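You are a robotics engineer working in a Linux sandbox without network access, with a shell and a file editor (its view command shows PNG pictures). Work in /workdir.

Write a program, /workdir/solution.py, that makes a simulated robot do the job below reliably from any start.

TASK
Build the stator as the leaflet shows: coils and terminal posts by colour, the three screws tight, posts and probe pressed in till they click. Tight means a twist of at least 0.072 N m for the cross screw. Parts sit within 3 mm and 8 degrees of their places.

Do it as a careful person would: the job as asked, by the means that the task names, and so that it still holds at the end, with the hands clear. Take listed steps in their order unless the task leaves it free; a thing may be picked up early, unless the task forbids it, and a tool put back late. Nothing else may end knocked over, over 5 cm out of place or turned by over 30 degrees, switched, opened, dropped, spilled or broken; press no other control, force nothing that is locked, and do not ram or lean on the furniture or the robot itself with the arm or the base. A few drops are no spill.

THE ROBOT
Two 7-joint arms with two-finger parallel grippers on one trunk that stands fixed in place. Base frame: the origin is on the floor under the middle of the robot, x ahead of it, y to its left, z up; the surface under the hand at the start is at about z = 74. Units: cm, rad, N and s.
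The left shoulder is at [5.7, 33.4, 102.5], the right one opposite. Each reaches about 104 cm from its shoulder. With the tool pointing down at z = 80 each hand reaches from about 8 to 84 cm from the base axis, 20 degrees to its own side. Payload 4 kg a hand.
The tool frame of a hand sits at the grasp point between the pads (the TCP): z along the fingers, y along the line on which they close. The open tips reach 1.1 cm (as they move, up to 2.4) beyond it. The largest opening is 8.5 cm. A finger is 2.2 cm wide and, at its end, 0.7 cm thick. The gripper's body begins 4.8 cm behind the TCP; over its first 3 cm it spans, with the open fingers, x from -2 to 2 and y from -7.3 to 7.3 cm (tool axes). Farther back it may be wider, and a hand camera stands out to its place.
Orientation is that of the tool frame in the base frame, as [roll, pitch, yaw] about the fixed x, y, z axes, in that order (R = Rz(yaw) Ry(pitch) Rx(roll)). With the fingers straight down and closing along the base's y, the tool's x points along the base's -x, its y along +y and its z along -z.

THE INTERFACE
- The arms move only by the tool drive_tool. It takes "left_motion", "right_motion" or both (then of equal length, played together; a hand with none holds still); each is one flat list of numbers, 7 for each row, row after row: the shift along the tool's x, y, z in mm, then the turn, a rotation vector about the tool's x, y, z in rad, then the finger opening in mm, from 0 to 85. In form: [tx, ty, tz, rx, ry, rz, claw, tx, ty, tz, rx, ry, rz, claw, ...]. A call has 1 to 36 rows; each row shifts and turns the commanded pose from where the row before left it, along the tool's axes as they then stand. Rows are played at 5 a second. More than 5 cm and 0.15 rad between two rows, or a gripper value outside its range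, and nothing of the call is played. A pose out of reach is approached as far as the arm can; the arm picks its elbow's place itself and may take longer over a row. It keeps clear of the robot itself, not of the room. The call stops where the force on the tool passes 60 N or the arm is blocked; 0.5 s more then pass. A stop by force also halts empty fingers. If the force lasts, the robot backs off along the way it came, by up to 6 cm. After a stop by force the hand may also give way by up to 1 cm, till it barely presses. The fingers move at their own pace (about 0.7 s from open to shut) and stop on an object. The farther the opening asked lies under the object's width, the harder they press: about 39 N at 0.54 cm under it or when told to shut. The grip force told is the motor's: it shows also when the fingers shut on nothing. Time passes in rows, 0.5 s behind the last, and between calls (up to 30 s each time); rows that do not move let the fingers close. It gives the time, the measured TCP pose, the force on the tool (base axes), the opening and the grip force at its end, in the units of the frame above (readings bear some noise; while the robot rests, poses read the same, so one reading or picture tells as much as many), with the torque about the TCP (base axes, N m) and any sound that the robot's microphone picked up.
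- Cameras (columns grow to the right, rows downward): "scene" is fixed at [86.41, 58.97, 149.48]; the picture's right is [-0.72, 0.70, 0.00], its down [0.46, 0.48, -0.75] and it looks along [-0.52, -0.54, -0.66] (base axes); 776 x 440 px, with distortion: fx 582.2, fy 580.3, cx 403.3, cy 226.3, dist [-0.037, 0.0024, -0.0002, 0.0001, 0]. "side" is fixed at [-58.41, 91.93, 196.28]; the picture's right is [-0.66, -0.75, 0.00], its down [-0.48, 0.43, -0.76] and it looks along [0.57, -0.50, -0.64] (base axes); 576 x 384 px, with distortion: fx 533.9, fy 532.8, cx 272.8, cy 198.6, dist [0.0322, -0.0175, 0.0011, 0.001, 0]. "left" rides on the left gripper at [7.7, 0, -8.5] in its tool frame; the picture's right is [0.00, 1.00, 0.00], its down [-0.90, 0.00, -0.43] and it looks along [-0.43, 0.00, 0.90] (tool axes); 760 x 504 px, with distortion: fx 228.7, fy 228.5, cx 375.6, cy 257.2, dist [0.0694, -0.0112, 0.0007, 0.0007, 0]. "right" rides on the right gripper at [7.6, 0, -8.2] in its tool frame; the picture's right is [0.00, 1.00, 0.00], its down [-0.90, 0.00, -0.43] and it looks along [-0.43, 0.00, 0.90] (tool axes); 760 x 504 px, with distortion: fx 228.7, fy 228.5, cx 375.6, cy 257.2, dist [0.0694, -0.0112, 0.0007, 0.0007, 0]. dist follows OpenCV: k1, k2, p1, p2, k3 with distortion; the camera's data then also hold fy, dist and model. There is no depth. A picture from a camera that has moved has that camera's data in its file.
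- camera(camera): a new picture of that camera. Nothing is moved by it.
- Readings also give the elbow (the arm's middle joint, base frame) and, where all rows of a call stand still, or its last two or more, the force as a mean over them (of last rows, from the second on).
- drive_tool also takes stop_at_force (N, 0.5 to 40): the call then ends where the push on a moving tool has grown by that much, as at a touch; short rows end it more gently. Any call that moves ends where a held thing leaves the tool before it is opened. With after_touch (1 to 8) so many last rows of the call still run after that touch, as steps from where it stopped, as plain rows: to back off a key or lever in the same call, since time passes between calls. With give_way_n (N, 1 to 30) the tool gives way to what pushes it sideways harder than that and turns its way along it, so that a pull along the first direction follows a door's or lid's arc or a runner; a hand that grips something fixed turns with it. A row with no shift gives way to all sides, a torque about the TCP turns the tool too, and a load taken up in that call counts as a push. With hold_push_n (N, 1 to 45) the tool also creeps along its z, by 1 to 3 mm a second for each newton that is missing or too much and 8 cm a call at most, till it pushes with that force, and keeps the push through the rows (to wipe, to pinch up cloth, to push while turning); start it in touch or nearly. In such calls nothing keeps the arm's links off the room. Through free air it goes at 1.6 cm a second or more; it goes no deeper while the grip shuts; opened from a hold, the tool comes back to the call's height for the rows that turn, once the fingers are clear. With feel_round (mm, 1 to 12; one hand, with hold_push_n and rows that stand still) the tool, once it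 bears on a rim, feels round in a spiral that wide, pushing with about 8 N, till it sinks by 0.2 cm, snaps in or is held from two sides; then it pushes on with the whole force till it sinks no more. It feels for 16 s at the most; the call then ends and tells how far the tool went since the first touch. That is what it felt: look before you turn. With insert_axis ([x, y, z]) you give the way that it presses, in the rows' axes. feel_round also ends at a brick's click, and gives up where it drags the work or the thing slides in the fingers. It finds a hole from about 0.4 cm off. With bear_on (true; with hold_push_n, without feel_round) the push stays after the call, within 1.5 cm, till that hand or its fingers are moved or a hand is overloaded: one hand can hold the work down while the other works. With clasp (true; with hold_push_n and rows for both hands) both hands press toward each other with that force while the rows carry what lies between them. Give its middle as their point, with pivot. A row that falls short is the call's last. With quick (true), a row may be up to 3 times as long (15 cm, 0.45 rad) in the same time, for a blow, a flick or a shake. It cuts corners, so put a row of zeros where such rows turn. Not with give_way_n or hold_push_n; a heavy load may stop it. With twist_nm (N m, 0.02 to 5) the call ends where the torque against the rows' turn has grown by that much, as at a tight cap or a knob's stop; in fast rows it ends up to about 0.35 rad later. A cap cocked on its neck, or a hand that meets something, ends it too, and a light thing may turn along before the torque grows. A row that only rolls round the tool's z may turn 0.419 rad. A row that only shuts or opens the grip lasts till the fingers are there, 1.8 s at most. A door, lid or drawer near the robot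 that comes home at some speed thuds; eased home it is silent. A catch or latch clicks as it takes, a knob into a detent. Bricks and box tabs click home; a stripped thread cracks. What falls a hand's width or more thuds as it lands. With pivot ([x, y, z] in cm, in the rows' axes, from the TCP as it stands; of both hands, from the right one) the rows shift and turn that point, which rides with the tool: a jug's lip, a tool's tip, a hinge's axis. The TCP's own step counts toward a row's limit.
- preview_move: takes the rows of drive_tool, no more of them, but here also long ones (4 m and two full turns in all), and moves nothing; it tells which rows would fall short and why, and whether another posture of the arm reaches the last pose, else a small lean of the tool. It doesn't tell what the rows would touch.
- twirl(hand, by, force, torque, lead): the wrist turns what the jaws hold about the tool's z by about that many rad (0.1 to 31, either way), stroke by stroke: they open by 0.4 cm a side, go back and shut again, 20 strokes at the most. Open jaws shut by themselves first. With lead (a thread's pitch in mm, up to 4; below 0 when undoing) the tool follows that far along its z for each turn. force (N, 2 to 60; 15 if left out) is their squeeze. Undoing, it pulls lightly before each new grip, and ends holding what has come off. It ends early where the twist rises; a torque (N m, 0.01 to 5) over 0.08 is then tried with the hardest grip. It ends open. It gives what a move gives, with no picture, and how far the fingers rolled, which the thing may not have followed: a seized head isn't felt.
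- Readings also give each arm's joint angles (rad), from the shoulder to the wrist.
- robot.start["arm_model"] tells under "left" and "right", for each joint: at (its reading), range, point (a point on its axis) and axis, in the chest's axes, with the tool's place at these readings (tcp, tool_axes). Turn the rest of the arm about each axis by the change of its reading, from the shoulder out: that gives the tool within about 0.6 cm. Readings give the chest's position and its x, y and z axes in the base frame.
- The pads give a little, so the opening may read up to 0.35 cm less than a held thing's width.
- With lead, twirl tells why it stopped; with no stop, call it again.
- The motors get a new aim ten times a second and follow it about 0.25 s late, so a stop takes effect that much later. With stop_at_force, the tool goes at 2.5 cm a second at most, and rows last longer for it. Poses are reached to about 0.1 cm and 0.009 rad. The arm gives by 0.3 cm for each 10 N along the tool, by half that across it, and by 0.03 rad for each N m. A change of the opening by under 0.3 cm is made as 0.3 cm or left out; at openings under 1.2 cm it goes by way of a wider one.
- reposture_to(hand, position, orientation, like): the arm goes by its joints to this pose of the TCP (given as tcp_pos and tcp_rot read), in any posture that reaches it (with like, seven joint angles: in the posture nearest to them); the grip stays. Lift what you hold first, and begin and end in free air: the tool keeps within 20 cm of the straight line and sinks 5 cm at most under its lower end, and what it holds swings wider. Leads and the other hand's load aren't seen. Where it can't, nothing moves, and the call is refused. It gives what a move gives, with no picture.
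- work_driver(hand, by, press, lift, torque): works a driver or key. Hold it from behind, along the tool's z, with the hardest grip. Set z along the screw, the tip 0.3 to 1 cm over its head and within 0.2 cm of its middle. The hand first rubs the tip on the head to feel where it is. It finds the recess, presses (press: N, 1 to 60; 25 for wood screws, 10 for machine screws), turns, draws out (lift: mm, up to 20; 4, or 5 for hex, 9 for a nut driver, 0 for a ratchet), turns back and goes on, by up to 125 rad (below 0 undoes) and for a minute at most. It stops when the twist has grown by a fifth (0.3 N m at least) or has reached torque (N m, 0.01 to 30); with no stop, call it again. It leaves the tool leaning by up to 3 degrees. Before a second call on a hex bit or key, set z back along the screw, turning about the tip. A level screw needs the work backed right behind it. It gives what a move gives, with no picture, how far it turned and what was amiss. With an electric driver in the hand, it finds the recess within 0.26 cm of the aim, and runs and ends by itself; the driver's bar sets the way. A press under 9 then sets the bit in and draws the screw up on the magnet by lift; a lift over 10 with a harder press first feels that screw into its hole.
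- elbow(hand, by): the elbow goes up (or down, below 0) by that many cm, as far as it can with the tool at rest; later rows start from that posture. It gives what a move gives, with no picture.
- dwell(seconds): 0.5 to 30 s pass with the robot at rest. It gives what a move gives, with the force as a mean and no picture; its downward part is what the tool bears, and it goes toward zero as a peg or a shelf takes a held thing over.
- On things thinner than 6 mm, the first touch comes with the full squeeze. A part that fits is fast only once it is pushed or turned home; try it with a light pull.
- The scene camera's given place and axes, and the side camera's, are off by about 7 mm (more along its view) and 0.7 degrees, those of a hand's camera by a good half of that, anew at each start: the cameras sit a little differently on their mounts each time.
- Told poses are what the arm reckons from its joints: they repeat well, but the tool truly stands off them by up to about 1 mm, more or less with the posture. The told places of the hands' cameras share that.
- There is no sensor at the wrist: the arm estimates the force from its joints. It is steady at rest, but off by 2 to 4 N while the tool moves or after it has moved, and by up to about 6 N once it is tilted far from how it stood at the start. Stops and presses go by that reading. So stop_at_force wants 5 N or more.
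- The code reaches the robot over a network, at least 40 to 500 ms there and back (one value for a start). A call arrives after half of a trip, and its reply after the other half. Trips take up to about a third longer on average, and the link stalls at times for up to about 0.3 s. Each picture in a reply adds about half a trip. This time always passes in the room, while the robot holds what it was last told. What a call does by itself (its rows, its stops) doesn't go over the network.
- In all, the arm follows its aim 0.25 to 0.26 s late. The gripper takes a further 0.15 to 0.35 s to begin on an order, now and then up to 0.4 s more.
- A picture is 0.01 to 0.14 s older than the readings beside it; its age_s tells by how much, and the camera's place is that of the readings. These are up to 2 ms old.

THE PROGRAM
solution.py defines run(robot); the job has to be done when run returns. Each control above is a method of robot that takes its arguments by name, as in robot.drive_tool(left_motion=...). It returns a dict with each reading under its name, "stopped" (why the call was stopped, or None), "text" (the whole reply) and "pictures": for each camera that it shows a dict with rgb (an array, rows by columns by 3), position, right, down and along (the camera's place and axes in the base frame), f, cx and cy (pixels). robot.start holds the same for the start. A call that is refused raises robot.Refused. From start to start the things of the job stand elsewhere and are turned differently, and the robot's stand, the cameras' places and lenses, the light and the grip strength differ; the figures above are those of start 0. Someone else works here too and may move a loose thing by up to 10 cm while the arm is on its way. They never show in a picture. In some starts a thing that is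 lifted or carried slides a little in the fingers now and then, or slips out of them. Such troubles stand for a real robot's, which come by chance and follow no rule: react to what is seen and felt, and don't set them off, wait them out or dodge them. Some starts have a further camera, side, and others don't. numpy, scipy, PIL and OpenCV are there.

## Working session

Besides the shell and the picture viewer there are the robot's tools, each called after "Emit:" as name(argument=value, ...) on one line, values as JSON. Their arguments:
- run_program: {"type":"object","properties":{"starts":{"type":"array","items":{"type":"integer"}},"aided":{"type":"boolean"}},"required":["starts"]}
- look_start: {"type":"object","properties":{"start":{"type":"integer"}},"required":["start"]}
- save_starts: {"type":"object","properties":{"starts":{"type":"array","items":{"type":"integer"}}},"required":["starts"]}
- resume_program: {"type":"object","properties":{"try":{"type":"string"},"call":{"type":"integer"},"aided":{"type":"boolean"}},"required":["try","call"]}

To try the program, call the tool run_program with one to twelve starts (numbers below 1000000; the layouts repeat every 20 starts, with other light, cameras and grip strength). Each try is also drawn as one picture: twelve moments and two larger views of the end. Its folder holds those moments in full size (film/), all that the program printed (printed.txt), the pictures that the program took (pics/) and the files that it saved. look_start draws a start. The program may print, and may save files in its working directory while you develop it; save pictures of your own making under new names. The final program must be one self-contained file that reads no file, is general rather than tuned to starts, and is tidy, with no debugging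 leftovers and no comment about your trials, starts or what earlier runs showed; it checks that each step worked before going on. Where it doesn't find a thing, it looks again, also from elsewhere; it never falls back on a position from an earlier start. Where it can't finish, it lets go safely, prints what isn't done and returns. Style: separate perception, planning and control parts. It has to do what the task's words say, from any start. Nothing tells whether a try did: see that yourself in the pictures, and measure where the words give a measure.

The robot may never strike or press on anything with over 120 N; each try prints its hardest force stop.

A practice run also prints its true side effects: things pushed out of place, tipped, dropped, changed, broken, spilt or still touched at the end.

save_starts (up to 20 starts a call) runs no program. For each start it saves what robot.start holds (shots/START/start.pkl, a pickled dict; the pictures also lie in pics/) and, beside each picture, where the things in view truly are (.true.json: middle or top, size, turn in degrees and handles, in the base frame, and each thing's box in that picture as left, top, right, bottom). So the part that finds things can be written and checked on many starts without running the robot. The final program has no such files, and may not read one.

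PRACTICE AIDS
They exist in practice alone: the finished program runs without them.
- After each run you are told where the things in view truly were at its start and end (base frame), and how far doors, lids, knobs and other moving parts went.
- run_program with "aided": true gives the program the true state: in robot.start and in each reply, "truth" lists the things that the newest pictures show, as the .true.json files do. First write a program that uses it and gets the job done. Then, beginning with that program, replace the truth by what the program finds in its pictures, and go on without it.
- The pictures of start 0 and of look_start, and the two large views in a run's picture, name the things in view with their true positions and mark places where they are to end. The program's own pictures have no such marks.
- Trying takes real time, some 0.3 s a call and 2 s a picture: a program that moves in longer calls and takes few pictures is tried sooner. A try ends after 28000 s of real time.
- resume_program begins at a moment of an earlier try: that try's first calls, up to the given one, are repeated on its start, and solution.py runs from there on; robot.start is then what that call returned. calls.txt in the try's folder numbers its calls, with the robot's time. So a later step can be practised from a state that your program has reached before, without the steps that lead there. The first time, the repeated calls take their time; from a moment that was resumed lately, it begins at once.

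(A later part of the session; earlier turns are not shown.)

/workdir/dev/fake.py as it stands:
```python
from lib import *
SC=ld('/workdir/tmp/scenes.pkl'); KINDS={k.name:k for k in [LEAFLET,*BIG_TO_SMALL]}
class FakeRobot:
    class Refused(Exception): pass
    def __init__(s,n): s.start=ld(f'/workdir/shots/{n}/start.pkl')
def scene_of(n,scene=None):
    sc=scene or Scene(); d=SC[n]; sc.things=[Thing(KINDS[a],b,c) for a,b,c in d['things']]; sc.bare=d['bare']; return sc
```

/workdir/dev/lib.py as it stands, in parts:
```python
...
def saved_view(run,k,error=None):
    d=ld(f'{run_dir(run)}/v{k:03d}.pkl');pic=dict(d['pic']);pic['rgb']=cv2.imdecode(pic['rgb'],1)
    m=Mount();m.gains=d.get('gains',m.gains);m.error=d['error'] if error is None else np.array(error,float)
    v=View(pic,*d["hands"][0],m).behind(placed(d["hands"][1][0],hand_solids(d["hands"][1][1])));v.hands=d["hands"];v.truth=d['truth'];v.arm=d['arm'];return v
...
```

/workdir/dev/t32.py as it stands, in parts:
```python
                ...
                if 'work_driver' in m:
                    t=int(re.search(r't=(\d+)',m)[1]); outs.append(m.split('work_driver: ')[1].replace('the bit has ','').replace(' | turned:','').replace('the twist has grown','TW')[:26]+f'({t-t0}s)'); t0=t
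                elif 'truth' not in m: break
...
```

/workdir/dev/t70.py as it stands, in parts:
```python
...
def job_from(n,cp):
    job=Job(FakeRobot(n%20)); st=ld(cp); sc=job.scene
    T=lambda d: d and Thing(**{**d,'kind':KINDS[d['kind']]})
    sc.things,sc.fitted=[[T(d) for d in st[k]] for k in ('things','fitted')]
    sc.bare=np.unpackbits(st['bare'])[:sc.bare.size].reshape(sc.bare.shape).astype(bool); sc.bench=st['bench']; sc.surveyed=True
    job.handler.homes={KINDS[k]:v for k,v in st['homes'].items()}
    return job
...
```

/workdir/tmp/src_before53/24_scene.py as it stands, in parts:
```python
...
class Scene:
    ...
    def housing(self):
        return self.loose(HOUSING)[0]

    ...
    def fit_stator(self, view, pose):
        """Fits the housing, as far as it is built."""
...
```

```bash
cd /workdir; for s in 66 67 68 69 70 71 72 73 74 75 76 77; do echo "== $s: $(grep work_driver runs/053_start$s/log.txt | sed -E 's/.*work_driver: //; s/the twist has grown/T/; s/None/./; s/the bit has left its recess/LEFT/; s/the bit has slid off the head/SLID/; s/the bit has found no recess/NOREC/; s/it turns freely and follows no thread/FREE/; s/ \| turned: ([0-9]+)\.[0-9]+.*/\1/' | tr '\n' ' ')"; done; echo; for s in 66 67 68 69 70 71 72 73 74 75 76 77; do echo "== $s: $(grep ' bit [-0-9]' runs/053_start$s/log.txt | sed -E 's/.* bit //; s/ +/ /g' | tr '\n' ';' | cut -c1-330)"; done
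```

```text
== 66: LEFT2 SLID0 LEFT2 SLID0 SLID1 .2 .14 T12 T0 .11 .13 .12 T1 T0 .13 .14 T11 T0 
== 67: .12 .14 .13 T0 T0 .12 .13 .12 T0 T0 NOREC0 .13 .14 T7 T0 
== 68: NOREC1 .13 .14 T8 T0 .1 SLID0 LEFT2 SLID0 LEFT2 SLID0 LEFT2 SLID1 LEFT2 SLID4 .8 T7 T0 .8 .14 T13 T0 
== 69: .11 .14 T10 T0 .12 .14 T11 T0 .11 .14 T13 T0 
== 70: LEFT0 NOREC0 NOREC2 .14 .19 T2 T0 SLID0 LEFT2 .11 NOREC4 SLID0 .10 NOREC0 SLID0 SLID0 .2 [562 t=1787 v75]    LOST in work_driver screwdriver [63.17  0.36 90.47] [2.0, 4.07] T5 T0 LEFT2 SLID0 NOREC0 NOREC2 NOREC0 SLID0 .11 .11 T8 T0 
== 71: .11 .14 T12 T0 LEFT4 SLID0 NOREC1 NOREC0 .17 T11 T0 LEFT2 LEFT2 SLID0 LEFT3 LEFT4 .12 .14 T8 T0 
== 72: LEFT2 SLID0 LEFT2 SLID0 LEFT2 SLID0 LEFT2 SLID0 LEFT2 LEFT3 SLID0 NOREC2 .10 T10 T0 .12 .13 .12 T0 T0 SLID0 LEFT2 NOREC0 .2 LEFT3 FREE9 .13 .14 T1 T0 
== 73: .4 SLID0 .11 .14 T11 T0 .2 .14 .14 T3 T0 NOREC0 .13 .14 T8 T0 
== 74: LEFT4 .14 .12 T12 T0 NOREC0 NOREC2 .12 .11 .13 T0 T0 SLID0 NOREC1 .13 .19 T4 T0 
== 75: SLID1 SLID0 .12 .14 T8 T0 LEFT2 NOREC0 .11 .14 T12 T0 LEFT2 LEFT11 .7 .14 T12 T0 
== 76: .13 .14 T10 T0 SLID1 the work gives way under the push0 SLID0 LEFT2 SLID0 NOREC0 .14 .14 T0 T0 .13 .14 T11 T0 
== 77: SLID0 LEFT2 SLID0 SLID1 NOREC0 NOREC0 .9 .14 T1 T0 SLID0 .2 FREE9 SLID0 LEFT2 NOREC0 .2 NOREC0 .13 .14 T0 T0 LEFT2 SLID4 .12 .14 T9 T0 

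== 66: 0.09 0.94 [-0.01 -0.09 16.21] 2.96;-0.06 1.0 [-0.05 0.03 16.15] 2.92;0.0 0.97 [ 0.02 0.05 16.15] 2.92;-0.11 1.0 [-0.54 0.08 16.03] 2.92;0.01 1.0 [-0.88 0.08 16.02] 2.92;-0.01 1.0 [-0.79 0.07 15.99] 2.92;
== 67: -0.01 1.0 [-0.11 0.04 16.05] 2.88;-0.02 0.97 [-0.26 0.06 16.03] 2.88;-0.08 1.0 [-0.55 0.08 15.94] 2.88;
== 68: 0.14 1.0 [-0.14 -0.07 16.25] 2.87;0.39 1.0 [-0.09 0.03 16.56] 2.9;3.1 0.97 [ 1.28 0.28 19.61] 2.97;0.07 1.0 [ 1.32 0.28 19.68] 2.97;-0.01 1.0 [ 0.3 0.11 19.67] 2.97;-0.01 1.0 [-0.11 0.01 16.09] 2.9;-0.01 1.0 [-0.1 -0.01 16.08] 2.9;-0.33 1.0 [-0.12 0.02 15.75] 2.9;-0.01 1.0 [-0.09 0. 15.74] 2.9;-0.01 1.0 [-0.05 -0.01 15.73] 2.9;-
== 69: -0.11 0.75 [-0.14 0.1 16.06] 2.88;-0.04 1.0 [-0.4 -0.01 16.02] 2.88;-0.05 0.98 [-0.94 0.02 15.95] 2.92;0.04 1.0 [-0.58 0.06 15.98] 2.88;
== 70: 0.02 1.0 [-0.13 0.1 16.1 ] 2.88;-0.46 0.94 [-0.85 0.08 15.62] 2.88;0.0 0.94 [-0.82 0.1 15.6 ] 2.88;0.06 0.94 [-0.84 0.1 15.66] 2.88;-0.01 1.0 [-0.69 0.06 15.63] 2.88;-0.03 1.0 [-0.98 0.06 15.59] 2.88;0.02 1.0 [-0.92 0.05 15.58] 2.88;0.01 0.97 [-0.95 0.08 15.58] 2.88;-0.01 0.94 [-0.71 0.07 15.56] 2.88;1.42 0.87 [-0.57 -0.04 16.98
== 71: 0.03 0.99 [-0.02 0. 16.14] 2.92;-0.05 1.0 [-0.47 0.01 16.09] 2.92;0.01 1.0 [-0.94 0.04 16.07] 2.92;0.01 1.0 [-0.92 0.04 16.05] 2.92;0.03 1.0 [-0.92 0.05 16.08] 2.92;-0.01 1.0 [-0.85 0.04 16.05] 2.92;0.03 1.0 [-0.85 0.04 16.08] 2.92;-0.01 1.0 [-0.82 0.03 16.05] 2.92;0.03 1.0 [-0.83 0.03 16.08] 2.92;0.01 1.0 [-0.8 0.03 16.07] 2.92
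== 72: 0.05 0.99 [-0.1 -0.07 16.16] 2.92;-0.01 0.99 [-0.07 -0.06 16.15] 2.92;-0.01 0.99 [-0.02 -0.04 16.14] 2.92;-0.6 0.83 [-0.23 -0.01 15.54] 2.88;-0.01 1.0 [-0.23 -0.02 15.53] 2.88;0.0 1.0 [-0.23 -0. 15.53] 2.88;-0.04 0.99 [-0.17 0.39 16.05] 3.0;-0.04 1.0 [-0.58 0.01 16. ] 2.92;-0.46 0.9 [-1.09 -0.03 15.51] 2.88;0.06 0.88 [-0.65 -0.0
== 73: -0.11 0.94 [-0.21 -0.07 16.06] 2.96;-0.13 0.83 [-1.36 0.04 15.88] 2.96;0.08 0.96 [-0.51 0.06 15.95] 2.96;-0.04 1.0 [-1.21 0.02 15.86] 2.96;0.05 1.0 [-0.19 -0. 15.91] 2.96;
== 74: 0.01 0.99 [-0. 0.09 16.19] 2.92;-0.03 0.94 [-0.38 0.08 16.15] 2.92;-0.04 0.97 [-1.05 0.11 16.08] 2.92;0.04 0.98 [-1.02 0.09 16.09] 2.92;0.03 1.0 [-1.04 0.1 16.11] 2.92;0.02 1.0 [-0.86 0.09 16.11] 2.92;0.03 1.0 [-0.88 0.07 16.14] 2.92;-0.03 1.0 [-0.83 0.08 16.09] 2.92;0.05 1.0 [-0.83 0.1 16.13] 2.92;-0.01 0.99 [-0.77 0.08 16.1 ] 
== 75: -0.01 1.0 [-0.03 -0.03 16.09] 2.92;-0.08 1.0 [-1.51 0.01 15.94] 2.92;0.07 1.0 [-1.46 -0. 15.94] 2.92;0.07 1.0 [-1.48 -0. 16. ] 2.92;-0.01 1.0 [-1.44 -0.04 15.92] 2.92;0.08 1.0 [-1.46 -0.01 16. ] 2.92;0.03 1.0 [-1.44 -0.02 15.96] 2.92;0.05 1.0 [-1.46 -0.02 16.01] 2.92;0.0 1.0 [-1.42 -0.01 15.94] 2.92;0.08 1.0 [-1.46 -0.02 16.01] 
== 76: 0.02 1.0 [-0.52 0.07 16.21] 2.91;-0.04 1.0 [-0.25 -0.08 16.17] 2.91;-0.38 0.84 [ 2.37 -0.14 15.6 ] 2.91;0.17 0.82 [ 2.39 -0.13 15.58] 2.91;0.19 0.97 [ 2.94 -0.1 15.67] 2.91;0.11 0.82 [ 2.4 -0.11 15.58] 2.91;0.17 1.0 [ 2.94 -0.11 15.66] 2.91;0.11 0.82 [ 2.4 -0.11 15.57] 2.91;0.21 1.0 [ 2.93 -0.1 15.68] 2.91;0.08 0.75 [ 1.35 -0.13
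== 77: 0.59 1.0 [-0.01 -0.21 16.69] 2.92;-0.03 1.0 [-0.13 -0.11 16.66] 2.92;0.01 0.98 [-0.23 -0.09 16.67] 2.92;-0.05 1.0 [-0.69 0.01 16.61] 2.92;-0.02 1.0 [-0.78 -0.04 16.58] 2.92;-0.03 1.0 [-1.41 -0.02 16.51] 2.92;0.03 1.0 [-1.24 -0.03 16.49] 2.92;0.08 1.0 [-1.28 -0.02 16.56] 2.92;0.0 1.0 [-1.17 -0.03 16.52] 2.92;0.05 1.0 [-1.2 -0.03 
```

```bash
cd /workdir; cat src/22_shapes.py | sed -n 1,140p; cat dev/lib.py; cat dev/t70.py
```

```text
# An outline gives the edges of a thing, in its own frame, as they show from an eye in that frame.

def faces_eye(edges, eye):
    """For the edges of a top face: whether the wall below them can be seen."""
    return (np.cross(edges.tangents, UP) * (eye - edges.points)).sum(1) > 0


def silhouette(edges, eye, depth):
    """A top face's edges, moved to the wall's foot where the wall shows."""
    return Edges(edges.points - depth * faces_eye(edges, eye)[:, None] * UP, edges.tangents, edges.contrasts)


def lit_top(edges, eye):
    """A coloured top face's edges; against its own wall it stands out only by being brighter."""
    return Edges(edges.points, edges.tangents,
                 np.where(faces_eye(edges, eye)[:, None], CONTRASTS["pale"], edges.contrasts))


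def sector(material, inner, outer, height, first, last, count):
    return joined([arc(material, height * UP, outer, count, first, last),
                   arc(material, height * UP, inner, count, last, first),
                   line(material, polar(inner, first, height), polar(outer, first, height), 3),
                   line(material, polar(outer, last, height), polar(inner, last, height), 3)])


def plate_outline(eye):
    """What shows of the housing at every stage."""
    edges = [arc("pale", PROBE_HOLE, 0.8, 16), arc("dark", PROBE_HOLE, 0.3, 8)]
    for quarter in range(4):
        ends = apply(turn(z=quarter * np.pi / 2), [[PLATE_HALF, -5, PLATE_TOP], [PLATE_HALF, 5, PLATE_TOP]])
        edges.append(silhouette(line("grey", *ends, 8), eye, PLATE_TOP))
    return joined(edges)


def housing_outline(eye):
    edges = [plate_outline(eye), arc("pale", 2.56 * UP, 1.8, 24)]
    for centre in polar(EAR_CIRCLE, EARS, PILLAR_TOP):
        edges += [arc("pale", centre, 0.7, 20), arc("dark", centre, 0.26, 10)]
    for colour, angles in POCKETS.items():
        for angle in angles:
            edges += [sector(colour, 4.67, 5.31, RIM_TOP, angle - rad(11.9), angle + rad(11.9), 3),
                      arc("pale", RIM_TOP * UP, 5.31, 6, angle + rad(14), angle + rad(46)),
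                      arc("pale", RIM_TOP * UP, 4.67, 6, angle + rad(46), angle + rad(14))]
    return joined(edges)


def ring_outline(eye):
    top = RING_TOP * UP
    walls = [arc("dark", top, RING_INNER, 30, 2 * np.pi, 0)]
    edges = []
    for angle in EARS:
        walls += [arc("dark", top, RING_OUTER, 5, angle + rad(a), angle + rad(a + 22)) for a in (16, 76)]
        walls.append(arc("dark", polar(EAR_CIRCLE, angle, RING_TOP), 0.8, 10, angle - 1.4, angle + 1.4))
    for colour, angle in SOCKETS.items():
        centre = polar(SOCKET_CIRCLE, angle, SOCKET_TOP)
        edges += [lit_top(arc(colour, centre, 0.755, 18), eye), arc("dark", centre, 0.267, 10)]
    for centre in polar(PIN_CIRCLE, np.arange(6) * np.pi / 3, RING_TOP + 0.02):
        edges.append(arc("copper", centre, 0.52, 12))
    return joined(edges + [silhouette(joined(walls), eye, RING_TOP)])


def coil_outline(colour):
    """The coloured caps of yoke and shoe; towards the winding only their tops stand out."""
    caps, tops = [], []
    for open_side, wound_side, top, depth, half, count in ((COIL_OUTER, 3.89, COIL_TOP, 0.85, rad(26.6), 14),
                                                           (COIL_INNER, 2.35, 4.95, 0.65, -rad(24.5), 8)):
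        ends = [line(colour, polar(wound_side, -half, top), polar(open_side, -half, top), 6),
                line(colour, polar(open_side, half, top), polar(wound_side, half, top), 6)]
        caps.append((joined([arc(colour, top * UP, open_side, count, -half, half)] + ends), depth))
        tops.append(arc(colour, top * UP, wound_side, count, half, -half))
    return lambda eye: joined([lit_top(joined(tops), eye)] + [silhouette(cap, eye, depth) for cap, depth in caps])


def bow(inner, outer, half):
    """The corners of a piece of a ring, anticlockwise."""
    fan = np.linspace(-half, half, 4)
    return np.r_[polar(outer, fan), polar(inner, fan[::-1])]


COIL_CORNERS = np.r_[bow(*YOKE[:3]), bow(*SHOE[:3])]


def prism_edges(material, corners, low, high, free, eye):
    """The border of what shows of an upright prism. Free tells which of its foot and top aren't covered."""
    following = np.roll(corners, -1, 0)
    walls = 1 * ((np.cross(following - corners, UP) * (eye - corners)).sum(1) > 0)
    foot, top = free[0] and eye[2] < low, free[1] and eye[2] > high
    lines = [(a + low * UP, b + low * UP, wall - foot) for a, b, wall in zip(corners, following, walls)]
    lines += [(a + high * UP, b + high * UP, top - wall) for a, b, wall in zip(corners, following, walls)]
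    lines += [(a + low * UP, a + high * UP, sense) for a, sense in zip(corners, np.roll(walls, 1) - walls)]
    return joined([line(material, *(a, b)[::sense], int(2 + 2.5 * np.linalg.norm(b - a)))
                   for a, b, sense in lines if sense])


def toppled_outline(colour):
    """A coil's four caps and its pin, as they show from any side."""
    body = [box((2.3, -0.95, 0.3), (3.85, 0.95, 4.7))]
    for inner, outer, half, heights in (YOKE, SHOE):
        body += [solid(bow(inner, outer, half)[[k, k + 1, 6 - k, 7 - k]], 0, heights[3]) for k in range(3)]
    pin = circle(0.17, 4, 0) + polar(PIN_CIRCLE, 0)
    caps = [(bow(*shape), *heights[k:k + 2], (k == 0, k == 2)) for *shape, heights in (YOKE, SHOE) for k in (0, 2)]
    hulls = [solid(corners[[0, 1, 2, 3, 4, 7]], low, high) for corners, low, high, _ in caps]

    def outline(eye):
        edges = [prism_edges("brass", pin, COIL_TOP + 0.15, PIN_TOP, (False, True), eye)] * 3
        for cap, twin in zip(caps, np.roll(hulls, 2, 0)):
            border = prism_edges(colour, *cap, eye)
            edges.append(border[~crosses([twin], eye, 2 * border.points - eye, 0.05)])
        edges = joined(edges)
        return edges[~crosses(body, eye, edges.points + 0.15 * unit(eye - edges.points))]
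    return outline


def peg_outline(peg):
    def outline(eye):
        sight = unit(peg.middle - eye)
        side = unit(np.cross(sight, UP))
        lengthwise = np.cross(side, sight)
        parts = []
        for index, (first, last, radius, material) in enumerate(peg.sections):
            count = int(2 + 6 * (last - first))
            across = np.arctan2(side[1], side[0])
            sense = np.sign(np.cross(UP, side) @ lengthwise) * np.pi
            edges = joined([line(material, radius * side + first * UP, radius * side + last * UP, count),
                            line(material, last * UP - radius * side, first * UP - radius * side, count),
                            arc(material, last * UP, radius, int(3 + 10 * radius), across, across + sense),
                            arc(material, first * UP, radius, int(3 + 10 * radius), across + sense,
                                across + 2 * sense)])
            keep = np.ones(len(edges.points), bool)
            for other, (low, high, wide, stuff) in enumerate(peg.sections):
                if other != index and ((other - index) * sight[2] < 0 or stuff == material):
                    half = np.sqrt(np.maximum(wide ** 2 - (edges.points @ side) ** 2, 0))
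                    place, bulge = edges.points @ lengthwise, half * abs(sight[2]) + 0.03
                    keep &= ~((half > 0.05) & (place > low * lengthwise[2] - bulge)
                              & (place < high * lengthwise[2] + bulge))
            parts.append(edges[keep])
        return joined(parts)
    return outline
import glob,pickle,json,sys,time
sys.path.insert(0,'/workdir/dev')
for _f in sorted(glob.glob('/workdir/src/*.py')): exec(compile(open(_f).read(),_f,'exec'),globals())
from PIL import Image
from mont import mont
np.set_printoptions(precision=3,suppress=True,linewidth=170)
def ld(f): return pickle.load(open(f,'rb'))
def start_view(s,n):
    st=ld(f'/workdir/shots/{s}/start.pkl')
    tool=frame(Rotation.from_euler('xyz',st[n+'_tcp_rot']).as_matrix(),st[n+'_tcp_pos'])
    return View(st['pictures'][n],tool,st[n+'_finger_gap'],Mount())
def start_truth(s):
    seen={}
    for f in sorted(glob.glob(f'/workdir/shots/{s}/pics/*.true.json')):
        for t in json.load(open(f))['things']: seen[(t['name'],tuple(t['centre']))]=t
    return list(seen.values())
def old_view(f,mount):
    d=ld(f); return View(d['pic'],frame(d['R'],d['p']),d['gap'],mount)
def overlay(view,points,size=500,pad=10,window=None,colours=None,r=1.2):
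    """points: list of arrays of world points"""
    uvs=[view.project(p) for p in points]
    if window is None:
        al=np.concatenate(uvs); lo=al.min(0)-pad;hi=al.max(0)+pad
    else: lo,hi=np.array(window[:2],float),np.array(window[2:],float)
    s=size/max(hi-lo); wh=np.ceil((hi-lo)*s).astype(int) if window is not None else (size,size)
    if window is None: lo=(lo+hi)/2-size/s/2
    im=cv2.warpAffine(np.clip(view.image,0,255).astype(np.uint8),np.array([[s,0,-lo[0]*s],[0,s,-lo[1]*s]]),tuple(map(int,wh)),flags=cv2.INTER_CUBIC)
    cols=colours or [(255,0,255),(0,255,255),(255,128,0),(0,0,0),(255,255,255),(255,0,0),(0,0,255)]
    for k,uv in enumerate(uvs):
        for p in (uv-lo)*s:
            if np.abs(p).max()<5000: cv2.circle(im,(int(p[0]*16),int(p[1]*16)),int(r*16),cols[k%len(cols)],-1,cv2.LINE_AA,4)
    return Image.fromarray(im)
def outline_points(view,outline,pose):
    e=outline(apply(inverse(pose),view.eye));p=apply(pose,e.points);return p[view.sees(p)]
def pattern_points(pattern,pose): return [apply(pose,p) for _,p in pattern.marks]
def run_dir(n): return sorted(glob.glob(f'/workdir/runs/{n:03d}_*'))[0] if isinstance(n,int) else n
def saved_view(run,k,error=None):
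    d=ld(f'{run_dir(run)}/v{k:03d}.pkl');pic=dict(d['pic']);pic['rgb']=cv2.imdecode(pic['rgb'],1)
    m=Mount();m.gains=d.get('gains',m.gains);m.error=d['error'] if error is None else np.array(error,float)
    v=View(pic,*d["hands"][0],m).behind(placed(d["hands"][1][0],hand_solids(d["hands"][1][1])));v.hands=d["hands"];v.truth=d['truth'];v.arm=d['arm'];return v
def crop(v,window=(230,120,530,380),size=450): return overlay(v,[],size,window=window)
SURVEYS={int(d.split('start')[1]):d for d in glob.glob('/workdir/runs/02[01]_start*')}
SURVEYS.update({7:'/workdir/runs/023_start7',14:'/workdir/runs/023_start14'})
def survey(s,calibrated=True):
    vs=[saved_view(SURVEYS[s],k) for k in range(1,9)]
    for g in (vs[:4],vs[4:]):
        m=Mount()
        for v in g: v.mount=m
        if calibrated:
            calibrate_colours(g);calibrate_by_pads(g[::2])
    return vs
def all_truth(vs):
    return list({(t['name'],tuple(t['centre'])):t for v in vs for t in v.truth}.values())
def scatter(groups,title,size=330,lim=(0,1,0,1)):
    im=np.full((size,size,3),255,np.uint8)
    for t in np.linspace(0,1,11):
        cv2.line(im,(int(t*(size-1)),0),(int(t*(size-1)),size),(225,225,225));cv2.line(im,(0,int(t*(size-1))),(size,int(t*(size-1))),(225,225,225))
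    for pts,c in groups:
        for x,y in pts: cv2.circle(im,(int((x-lim[0])/(lim[1]-lim[0])*(size-1)),int((1-(y-lim[2])/(lim[3]-lim[2]))*(size-1))),2,c,-1)
    cv2.putText(im,title,(5,15),0,.5,(0,0,0));cv2.rectangle(im,(0,0),(size-1,size-1),(0,0,0));return Image.fromarray(im)
from fake import *
import sys
def job_from(n,cp):
    job=Job(FakeRobot(n%20)); st=ld(cp); sc=job.scene
    T=lambda d: d and Thing(**{**d,'kind':KINDS[d['kind']]})
    sc.things,sc.fitted=[[T(d) for d in st[k]] for k in ('things','fitted')]
    sc.bare=np.unpackbits(st['bare'])[:sc.bare.size].reshape(sc.bare.shape).astype(bool); sc.bench=st['bench']; sc.surveyed=True
    job.handler.homes={KINDS[k]:v for k,v in st['homes'].items()}
    return job
if __name__=='__main__':
    job=job_from(50,'/workdir/runs/043_start50/cp_555.pkl'); sc=job.scene
    home=job.handler.homes[SCREWDRIVER]; d=sc.loose(SCREWDRIVER)[0]
    print(home, d.pose)
    for t in sc.things: print(t.kind.name,t.middle)
    plan=job.handler.plan_transfer([d],[home]); print(plan.arm.name,plan.cost,plan.grasp)
    pl=job.mover.planner(plan.arm,d)
    for g in (2.52,3.0,3.22,3.52,4.02):
        print(g,pl.hand_room(home@plan.grasp.tool,g))
```

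```bash
cd /workdir; ls dev/exp; sed -n 1,60p src/10_common.py
```

```text
base.py
e1.py
e10.py
e11.py
e12.py
e13.py
e14.py
e15.py
e16.py
e17.py
e18.py
e19.py
e2.py
e20.py
e21.py
e3.py
e4.py
e5.py
e6.py
e7.py
e8.py
e9.py
"""Builds the stator of the leaflet: six coils, the ring, three screws, three posts and the probe.

Units are cm, rad, N and s. Poses are 4 x 4 matrices, in the base frame unless said otherwise.
The file has five parts: geometry, perception, planning, control and the job.
"""
import contextlib
import copy
import itertools
import re
import warnings
from collections import Counter
from dataclasses import dataclass, replace
from functools import partial

import cv2
import numpy as np
from scipy.sparse.csgraph import dijkstra
from scipy.spatial.transform import Rotation

# ======================================================================================
# Geometry: poses, and the shapes of the hand and the parts
# ======================================================================================

UP = np.array([0.0, 0.0, 1.0])
DOWN = np.diag([-1.0, 1.0, -1.0])
rad = np.radians


def frame(axes=np.eye(3), origin=(0, 0, 0)):
    pose = np.eye(4)
    pose[:3, :3] = axes
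    pose[:3, 3] = origin
    return pose


def shift(x=0.0, y=0.0, z=0.0):
    return frame(origin=(x, y, z))


def turn(x=0.0, y=0.0, z=0.0):
    return frame(cv2.Rodrigues(np.array([x, y, z], float))[0])


def step(six):
    """The pose of a shift and a rotation vector."""
    return shift(*six[:3]) @ turn(*six[3:])


def upright(x, y, z, yaw=0.0):
    return shift(x, y, z) @ turn(z=yaw)


def raised(pose, height):
    return shift(z=height) @ pose


def about(pivot, motion):
    """A motion carried out around a point."""
    return shift(*pivot) @ motion @ shift(*-np.asarray(pivot))
```

```bash
cd /workdir; sed -n 140,302p src/22_shapes.py
```

```text
    return outline


def driver_outline(eye):
    """The driver's edges, but for where it is pointed or rounded."""
    edges = peg_outline(DRIVER)(eye)
    heights = edges.points[:, 2]
    return edges[~np.any([(low < heights) & (heights < high)
                          for low, high in ((-1, 0.5), (10.1, 11), (12.75, 14.8), (19.5, 21))], 0)]


def bit_outline(eye):
    """The end of the driver's shaft, which looks dark from the hand that holds it."""
    radius, toward = DRIVER.sections[0][2], np.arctan2(eye[1], eye[0])
    side = polar(radius, toward + np.pi / 2)
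    return joined([line("dark", side + 0.6 * UP, side + 5 * UP, 12), line("dark", 5 * UP - side, 0.6 * UP - side, 12),
                   arc("dark", 0.5 * UP, radius, 8, toward - 0.8, toward + 0.8)])


def rack_outline(eye):
    corners = np.array([(1, 1, 0), (-1, 1, 0), (-1, -1, 0), (1, -1, 0)]) * [RACK_LENGTH / 2, RACK_WIDTH / 2, 0]
    corners[:, 2] = RACK_TOP
    sides = [line("pale", corners[k], corners[k + 1], 16) for k in (0, 2)]
    return joined(sides + [arc("dark", hole, 0.22, 8) for hole in RACK_HOLES])


def leaflet_outline(eye):
    corners = on_leaflet((0, 0.5), (1, -1))[[2, 0, 1, 3]]
    return joined([line("pale", corners[k], corners[k + 1], count) for k, count in enumerate((8, 30, 8))])


def pads_outline(gap):
    tip, half = fingertip(gap), gap / 2 + 0.03
    corners = [((1.1, half + 0.12, tip - 0.373), (1.1, half + 0.55, tip - 0.373), 4),
               ((1.1, half + 0.637, tip - 0.6), (1.1, half + 0.637, tip - 1.15), 5),
               ((-0.6, half, tip), (0.6, half, tip), 6),
               ((-1.11, half, tip - 3.5), (-1.11, half, tip - 0.8), 14)]
    mirror = np.array([1, -1, 1])
    edges = joined([line("dark", last, first, count) for first, last, count in corners]
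                   + [line("dark", mirror * first, mirror * last, count) for first, last, count in corners])
    return lambda eye: edges


def grid(xs, ys, z):
    return np.array([(x, y, z) for x in xs for y in ys], float)


def circle(radius, count, z):
    return polar(radius, np.arange(count) * 2 * np.pi / count, z)


def around(centres, radius, count=4):
    return (np.reshape(centres, (-1, 1, 3)) + circle(radius, count, 0)).reshape(-1, 3)


def housing_pattern(empty):
    tops = np.r_[polar(EAR_CIRCLE, EARS, PILLAR_TOP), [PROBE_HOLE]]
    marks = [("pale", around(top, 0.48)) for top in tops]
    marks += [("grey", polar(8.4, rad([45, 135, 315]), PLATE_TOP)), ("not pale", around(tops, 1.1))]
    if not empty:
        return Pattern("pale", tops[:3], marks + [("not pale", tops), ("not bench", circle(6.6, 12, 1.2))], 90)
    for colour, angles in POCKETS.items():
        marks += [(colour, polar(5.0, angle + rad([-6, 0, 6]), RIM_TOP)) for angle in angles]
    return Pattern("blue", polar(5.0, POCKETS["blue"], RIM_TOP), marks, 72)


def ring_pattern():
    marks = [(colour, around(polar(SOCKET_CIRCLE, angle, SOCKET_TOP), 0.5)) for colour, angle in SOCKETS.items()]
    marks += [("dark", polar(PIN_CIRCLE, rad([30, 150, 270]), RING_TOP)),
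              ("dark", polar(5.6, EARS, RING_TOP)),
              ("copper", around(circle(PIN_CIRCLE, 6, RING_TOP), 0.38))]
    return Pattern("blue", polar(SOCKET_CIRCLE, SOCKETS["blue"], SOCKET_TOP)[None], marks, 72)


def coil_pattern(colour):
    fan = rad(np.linspace(-22, 22, 5))
    beside = np.r_[polar(4.3, rad([-38, 38]), COIL_TOP), polar(2.2, rad([-50, 50]), 4.95),
                   polar(5.6, fan[::2], COIL_TOP), polar(1.0, fan[2:3], 4.95)]
    marks = [(colour, polar(4.26, fan[:2], COIL_TOP)), (colour, polar(4.26, fan[3:], COIL_TOP)),
             (colour, polar(2.2, fan, 4.95)), ("not " + colour, beside),
             ("copper", polar(3.1, fan[1:4], 4.7)), ("not bench", polar(3.3, 0, np.array([1.0, 2.5, 4.0])))]
    return Pattern(colour, polar(4.26, 0, COIL_TOP)[None], marks)


def toppled(down):
    """A coil's pose on the bench, below its middle, when it lies on the side at an angle. Its pin is towards x."""
    pose = turn(y=np.pi / 2) @ turn(z=-down) @ shift(*-COIL_MIDDLE)
    return raised(pose, -apply(pose, COIL_CORNERS)[:, 2].min())


def toppled_pattern(colour, down):
    """The caps with the iron between them, on what faces up, and the pin on one end only."""
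    pose, marks = toppled(down), []
    for inner, outer, half, heights in (YOKE, SHOE):
        skin = np.r_[polar(inner, half * np.linspace(-0.8, 0.8, 5)), polar(outer, half * np.linspace(-0.8, 0.8, 5)),
                     polar((inner + outer) / 2, np.array([-half, half]))]
        skin = skin[np.argsort(-apply(pose, skin)[:, 2])[:4]]
        if apply(pose, skin)[:, 2].max() > 1.4:
            marks += [(colour, skin + np.mean(cap) * UP) for cap in (heights[2:], heights[:2])]
            iron = np.concatenate([skin + z * UP for z in (1.1, 2.5, 3.8)])
            marks += [("not bench", iron), ("not " + colour, iron)]
    pin = polar(PIN_CIRCLE, 0, np.array([5.7, 5.95]))
    marks += [("not bench", pin), ("bench", polar(PIN_CIRCLE, rad([-15, 0, 15]), -1.2))]
    marks = [(material, apply(pose, points)) for material, points in marks]
    return Pattern(colour, marks[0][1].mean(0)[None], marks)


def lying(peg):
    """A lying peg's pose in a frame on the bench below its middle, with x towards its head."""
    return shift(z=peg.height) @ turn(y=np.pi / 2 - peg.lean) @ shift(z=-peg.length / 2)


def peg_pattern(peg):
    marks, beside = [], []
    for first, last, radius, material in peg.sections:
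        lengths = first + (last - first) * np.array([0.2, 0.5, 0.8])
        marks.append((material, [(0, y * radius, z) for z in lengths for y in (-0.5, 0, 0.5)]))
        beside += [(0, y * (radius + 0.35), lengths[1]) for y in (-1, 1)]
    main = max(peg.sections, key=lambda section: (section[1] - section[0]) * section[2])[3]
    marks += [("bench", beside), ("bench", [(0, 0, -0.55), (0, 0, peg.length + 0.7)]), ("not " + main, beside)]
    marks = [(material, apply(lying(peg), points)) for material, points in marks]
    anchor = next(points.mean(0) for material, points in marks if material == main)
    return Pattern(main, anchor[None], marks, 24)


def upended_pattern():
    """A screw that stands on its head."""
    head, beside = circle(0.27, 8, 0.4), circle(0.8, 12, 0.2)
    return Pattern("steel", 0.6 * UP[None], [("steel", head), ("steel", np.array([[1.0], [1.4], [1.8]]) * UP),
                                             ("bench", beside), ("not steel", beside)], 1)


def driver_pattern():
    def strip(heights, sides):
        return apply(lying(DRIVER), [(0, y, z) for z in heights for y in sides])

    marks = [("yellow", strip((10.9, 11.9), (-0.7, 0, 0.7))), ("dark", strip((13.9, 15.8, 17.8), (-0.9, 0, 0.9))),
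             ("yellow", strip((19.8,), (-0.9, 0, 0.9))), ("bench", strip((1, 4, 7), (-1.0, 1.0))),
             ("not dark", strip((11.4, 16), (-2.6, 2.6))), ("not bench", strip((0.9, 3, 5.5, 8), (0,)))]
    return Pattern("yellow", marks[0][1].mean(0)[None], marks, 60)


def rack_pattern():
    lengths = np.linspace(-1, 1, 9) * (RACK_LENGTH / 2 - 0.6)
    marks = [("pale", grid(half, (-1.1, 1.1), RACK_TOP)) for half in (lengths[:2], lengths[2:7], lengths[7:])]
    marks += [("bench", grid(lengths, (y,), 0.6)) for y in (-2.9, 2.9)]
    marks += [("not pale", grid((x,), (-1, 0, 1), 0.6)) for x in (-14.6, 14.6)]
    return Pattern("pale", np.array([[0, 0, RACK_TOP]]), marks, 60)


def on_leaflet(ups, sides):
    """Points on the leaflet's face: a share of the way up, and a share of the way to either side."""
    return np.array([LEAFLET_FOOT + up * (LEAFLET_TOP - LEAFLET_FOOT) + [0, side * LEAFLET_WIDTH / 2, 0]
                     for up in ups for side in sides])


def leaflet_pattern():
    across = np.linspace(-0.9, 0.9, 7)
    marks = [("pale", on_leaflet((0.04,), across)), ("bench", on_leaflet((0,), across) - [1.3, 0, 0])]
    for side in (-1, 1):
        marks += [("pale", on_leaflet((0.05, 0.2, 0.4), (0.94 * side,))),
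                  ("bench", on_leaflet((0.02, 0.06), (1.08 * side,)))]
    return Pattern("pale", marks[0][1], marks)
```

```bash
cd /workdir/dev; cat > t83.py <<'EOF'
from t70 import *
import re,os
out=[]
for s in range(66,78):
    run=f'/workdir/runs/053_start{s}'
    cps=sorted(int(f.split('_')[-1][:-4]) for f in glob.glob(run+'/cp_*.pkl'))
    shares=[]
    for line in open(run+'/log.txt'):
        m=re.match(r'\[(\d+) t=\d+ v(\d+)\] (housing|seated)',line)
        if not m: continue
        call,k=int(m[1]),int(m[2])
        cp=max(c for c in cps if c<=call)
        job=job_from(s,f'{run}/cp_{cp}.pkl'); v=saved_view(run,k)
        f=job.scene.fit_stator(v,job.scene.housing.pose)
        shares.append((round(f.share,2),k,m[3][0]))
    shares.sort()
    print(s,len(shares),shares[:5],'median',shares[len(shares)//2][0])
EOF
OMP_NUM_THREADS=1 timeout 550 python t83.py 2>&1 | sed 's/np.float64//g'
```

```text
66 29 [((0.59), 70, 'h'), ((0.59), 107, 'h'), ((0.6), 19, 'h'), ((0.61), 61, 'h'), ((0.62), 81, 'h')] median 0.72
67 25 [((0.49), 34, 'h'), ((0.58), 44, 'h'), ((0.63), 28, 'h'), ((0.64), 19, 'h'), ((0.64), 25, 'h')] median 0.76
68 34 [((0.51), 64, 'h'), ((0.52), 65, 'h'), ((0.54), 74, 'h'), ((0.56), 77, 'h'), ((0.59), 37, 'h')] median 0.73
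69 24 [((0.56), 34, 'h'), ((0.6), 25, 'h'), ((0.63), 19, 'h'), ((0.65), 22, 'h'), ((0.66), 28, 'h')] median 0.75
70 41 [((0.48), 70, 'h'), ((0.56), 71, 'h'), ((0.58), 38, 'h'), ((0.62), 94, 'h'), ((0.63), 19, 'h')] median 0.8
71 33 [((0.43), 75, 'h'), ((0.59), 59, 'h'), ((0.59), 88, 'h'), ((0.6), 67, 'h'), ((0.61), 19, 'h')] median 0.75
72 43 [((0.0), 91, 'h'), ((0.03), 84, 'h'), ((0.03), 85, 'h'), ((0.54), 79, 'h'), ((0.55), 60, 'h')] median 0.69
73 26 [((0.52), 36, 'h'), ((0.56), 60, 'h'), ((0.59), 52, 'h'), ((0.6), 31, 'h'), ((0.61), 19, 'h')] median 0.73
74 29 [((0.56), 34, 'h'), ((0.56), 52, 'h'), ((0.56), 53, 'h'), ((0.59), 31, 'h'), ((0.62), 25, 'h')] median 0.71
75 30 [((0.55), 67, 'h'), ((0.56), 64, 'h'), ((0.57), 34, 'h'), ((0.59), 19, 'h'), ((0.64), 39, 'h')] median 0.71
76 30 [((0.53), 85, 'h'), ((0.59), 69, 'h'), ((0.6), 16, 'h'), ((0.6), 71, 'h'), ((0.62), 50, 'h')] median 0.74
77 39 [((0.52), 35, 'h'), ((0.55), 67, 'h'), ((0.56), 73, 'h'), ((0.57), 45, 'h'), ((0.6), 19, 'h')] median 0.73
```

```bash
cd /workdir; sed -n 60,262p src/10_common.py | grep -n -A14 "^def along\|^def leaned\|^def apart" | head -60; grep -n -A32 "^def search" src/20_views.py
```

```text
3:def leaned(pose, pivot, toward, angle):
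4-    """The pose tipped about a pivot, so that what is above the pivot comes nearer to a point."""
5-    return about(pivot, turn(*(angle * unit(np.cross(UP, toward - pivot))))) @ pose
6-
7-
8:def along(axis, origin, hint=UP):
9-    """A frame with its z along the axis and its x as near to the hint as can be."""
10-    z = unit(axis)
11-    if abs(z @ unit(hint)) > 0.999:
12-        hint = np.roll(hint, 1)
13-    y = unit(np.cross(z, hint))
14-    return frame(np.c_[np.cross(y, z), y, z], origin)
15-
16-
17-def inverse(pose):
18-    return frame(pose[:3, :3].T, -pose[:3, :3].T @ pose[:3, 3])
19-
20-
21-def apply(pose, points):
22-    return np.asarray(points, float) @ pose[:3, :3].T + pose[:3, 3]
--
56:def apart(a, b):
57-    """Distance and angle between two poses."""
58-    return np.linalg.norm(a[:3, 3] - b[:3, 3]), np.linalg.norm(rotation_between(a, b))
59-
60-
61-def between(a, b, count):
62-    """Evenly spaced poses after a, up to b."""
63-    rotation = rotation_between(a, b)
64-    return [shift(*(t * (b[:3, 3] - a[:3, 3]))) @ a @ turn(*(t * rotation))
65-            for t in np.arange(1, count + 1) / count]
66-
67-
68-def solid(outline, low, high):
69-    """The planes (normal, offset) of an upright prism over a convex anticlockwise outline."""
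70-    outline = np.asarray(outline, float)[:, :2]
228:def search(view, pattern, floor, allowed, most=1):
229-    """The best places of a pattern in a view, as (agreement, pose), best first."""
230-    rows, columns = np.nonzero(view.material(pattern.anchor) * view.clear > 127)
231-    spots = view.on_plane(np.c_[columns, rows], floor + pattern.anchors[0, 2])
232-    spots = spots[allowed(spots)]
233-    if not len(spots):
234-        return []
235-    for cell in (0.35, 0.5, 0.7, 1.0, 1.4, 2.0, 2.8):
236-        _, groups, counts = np.unique(np.floor(spots[:, :2] / cell), axis=0, return_inverse=True,
237-                                      return_counts=True)
238-        if len(counts) * len(pattern.anchors) <= 350:
239-            break
240-    spots = np.c_[[np.bincount(groups.ravel(), spots[:, k]) / counts for k in (0, 1)]].T
241-    yaws = np.arange(pattern.yaws) * 2 * np.pi / pattern.yaws
242-    places = np.concatenate([np.c_[spots - apply(turn(z=yaw), anchor)[:2], np.full(len(spots), yaw)]
243-                             for yaw in yaws for anchor in pattern.anchors])
244-    scores = agreement([view], pattern, places, floor)
245-    climbed = []
246-    for _ in range(4 + 3 * most):
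247-        best = np.argmax(scores)
248-        if scores[best] < 0.15:
249-            break
250-        climbed.append(climb([view], pattern, places[best], floor))
251-        scores[(distance(places, places[best]) < pattern.size / 3)
252-               & (np.abs(wrap(places[:, 2] - places[best, 2])) < 0.6)] = 0
253-    found = []
254-    for score, (x, y, yaw) in sorted(climbed, key=lambda pair: -pair[0]):
255-        if all(distance((x, y), pose[:3, 3]) > 0.7 * pattern.size for _, pose in found):
256-            found.append((score, upright(x, y, floor, yaw)))
257-    return found[:most]
258-
259-
260-@dataclass
```

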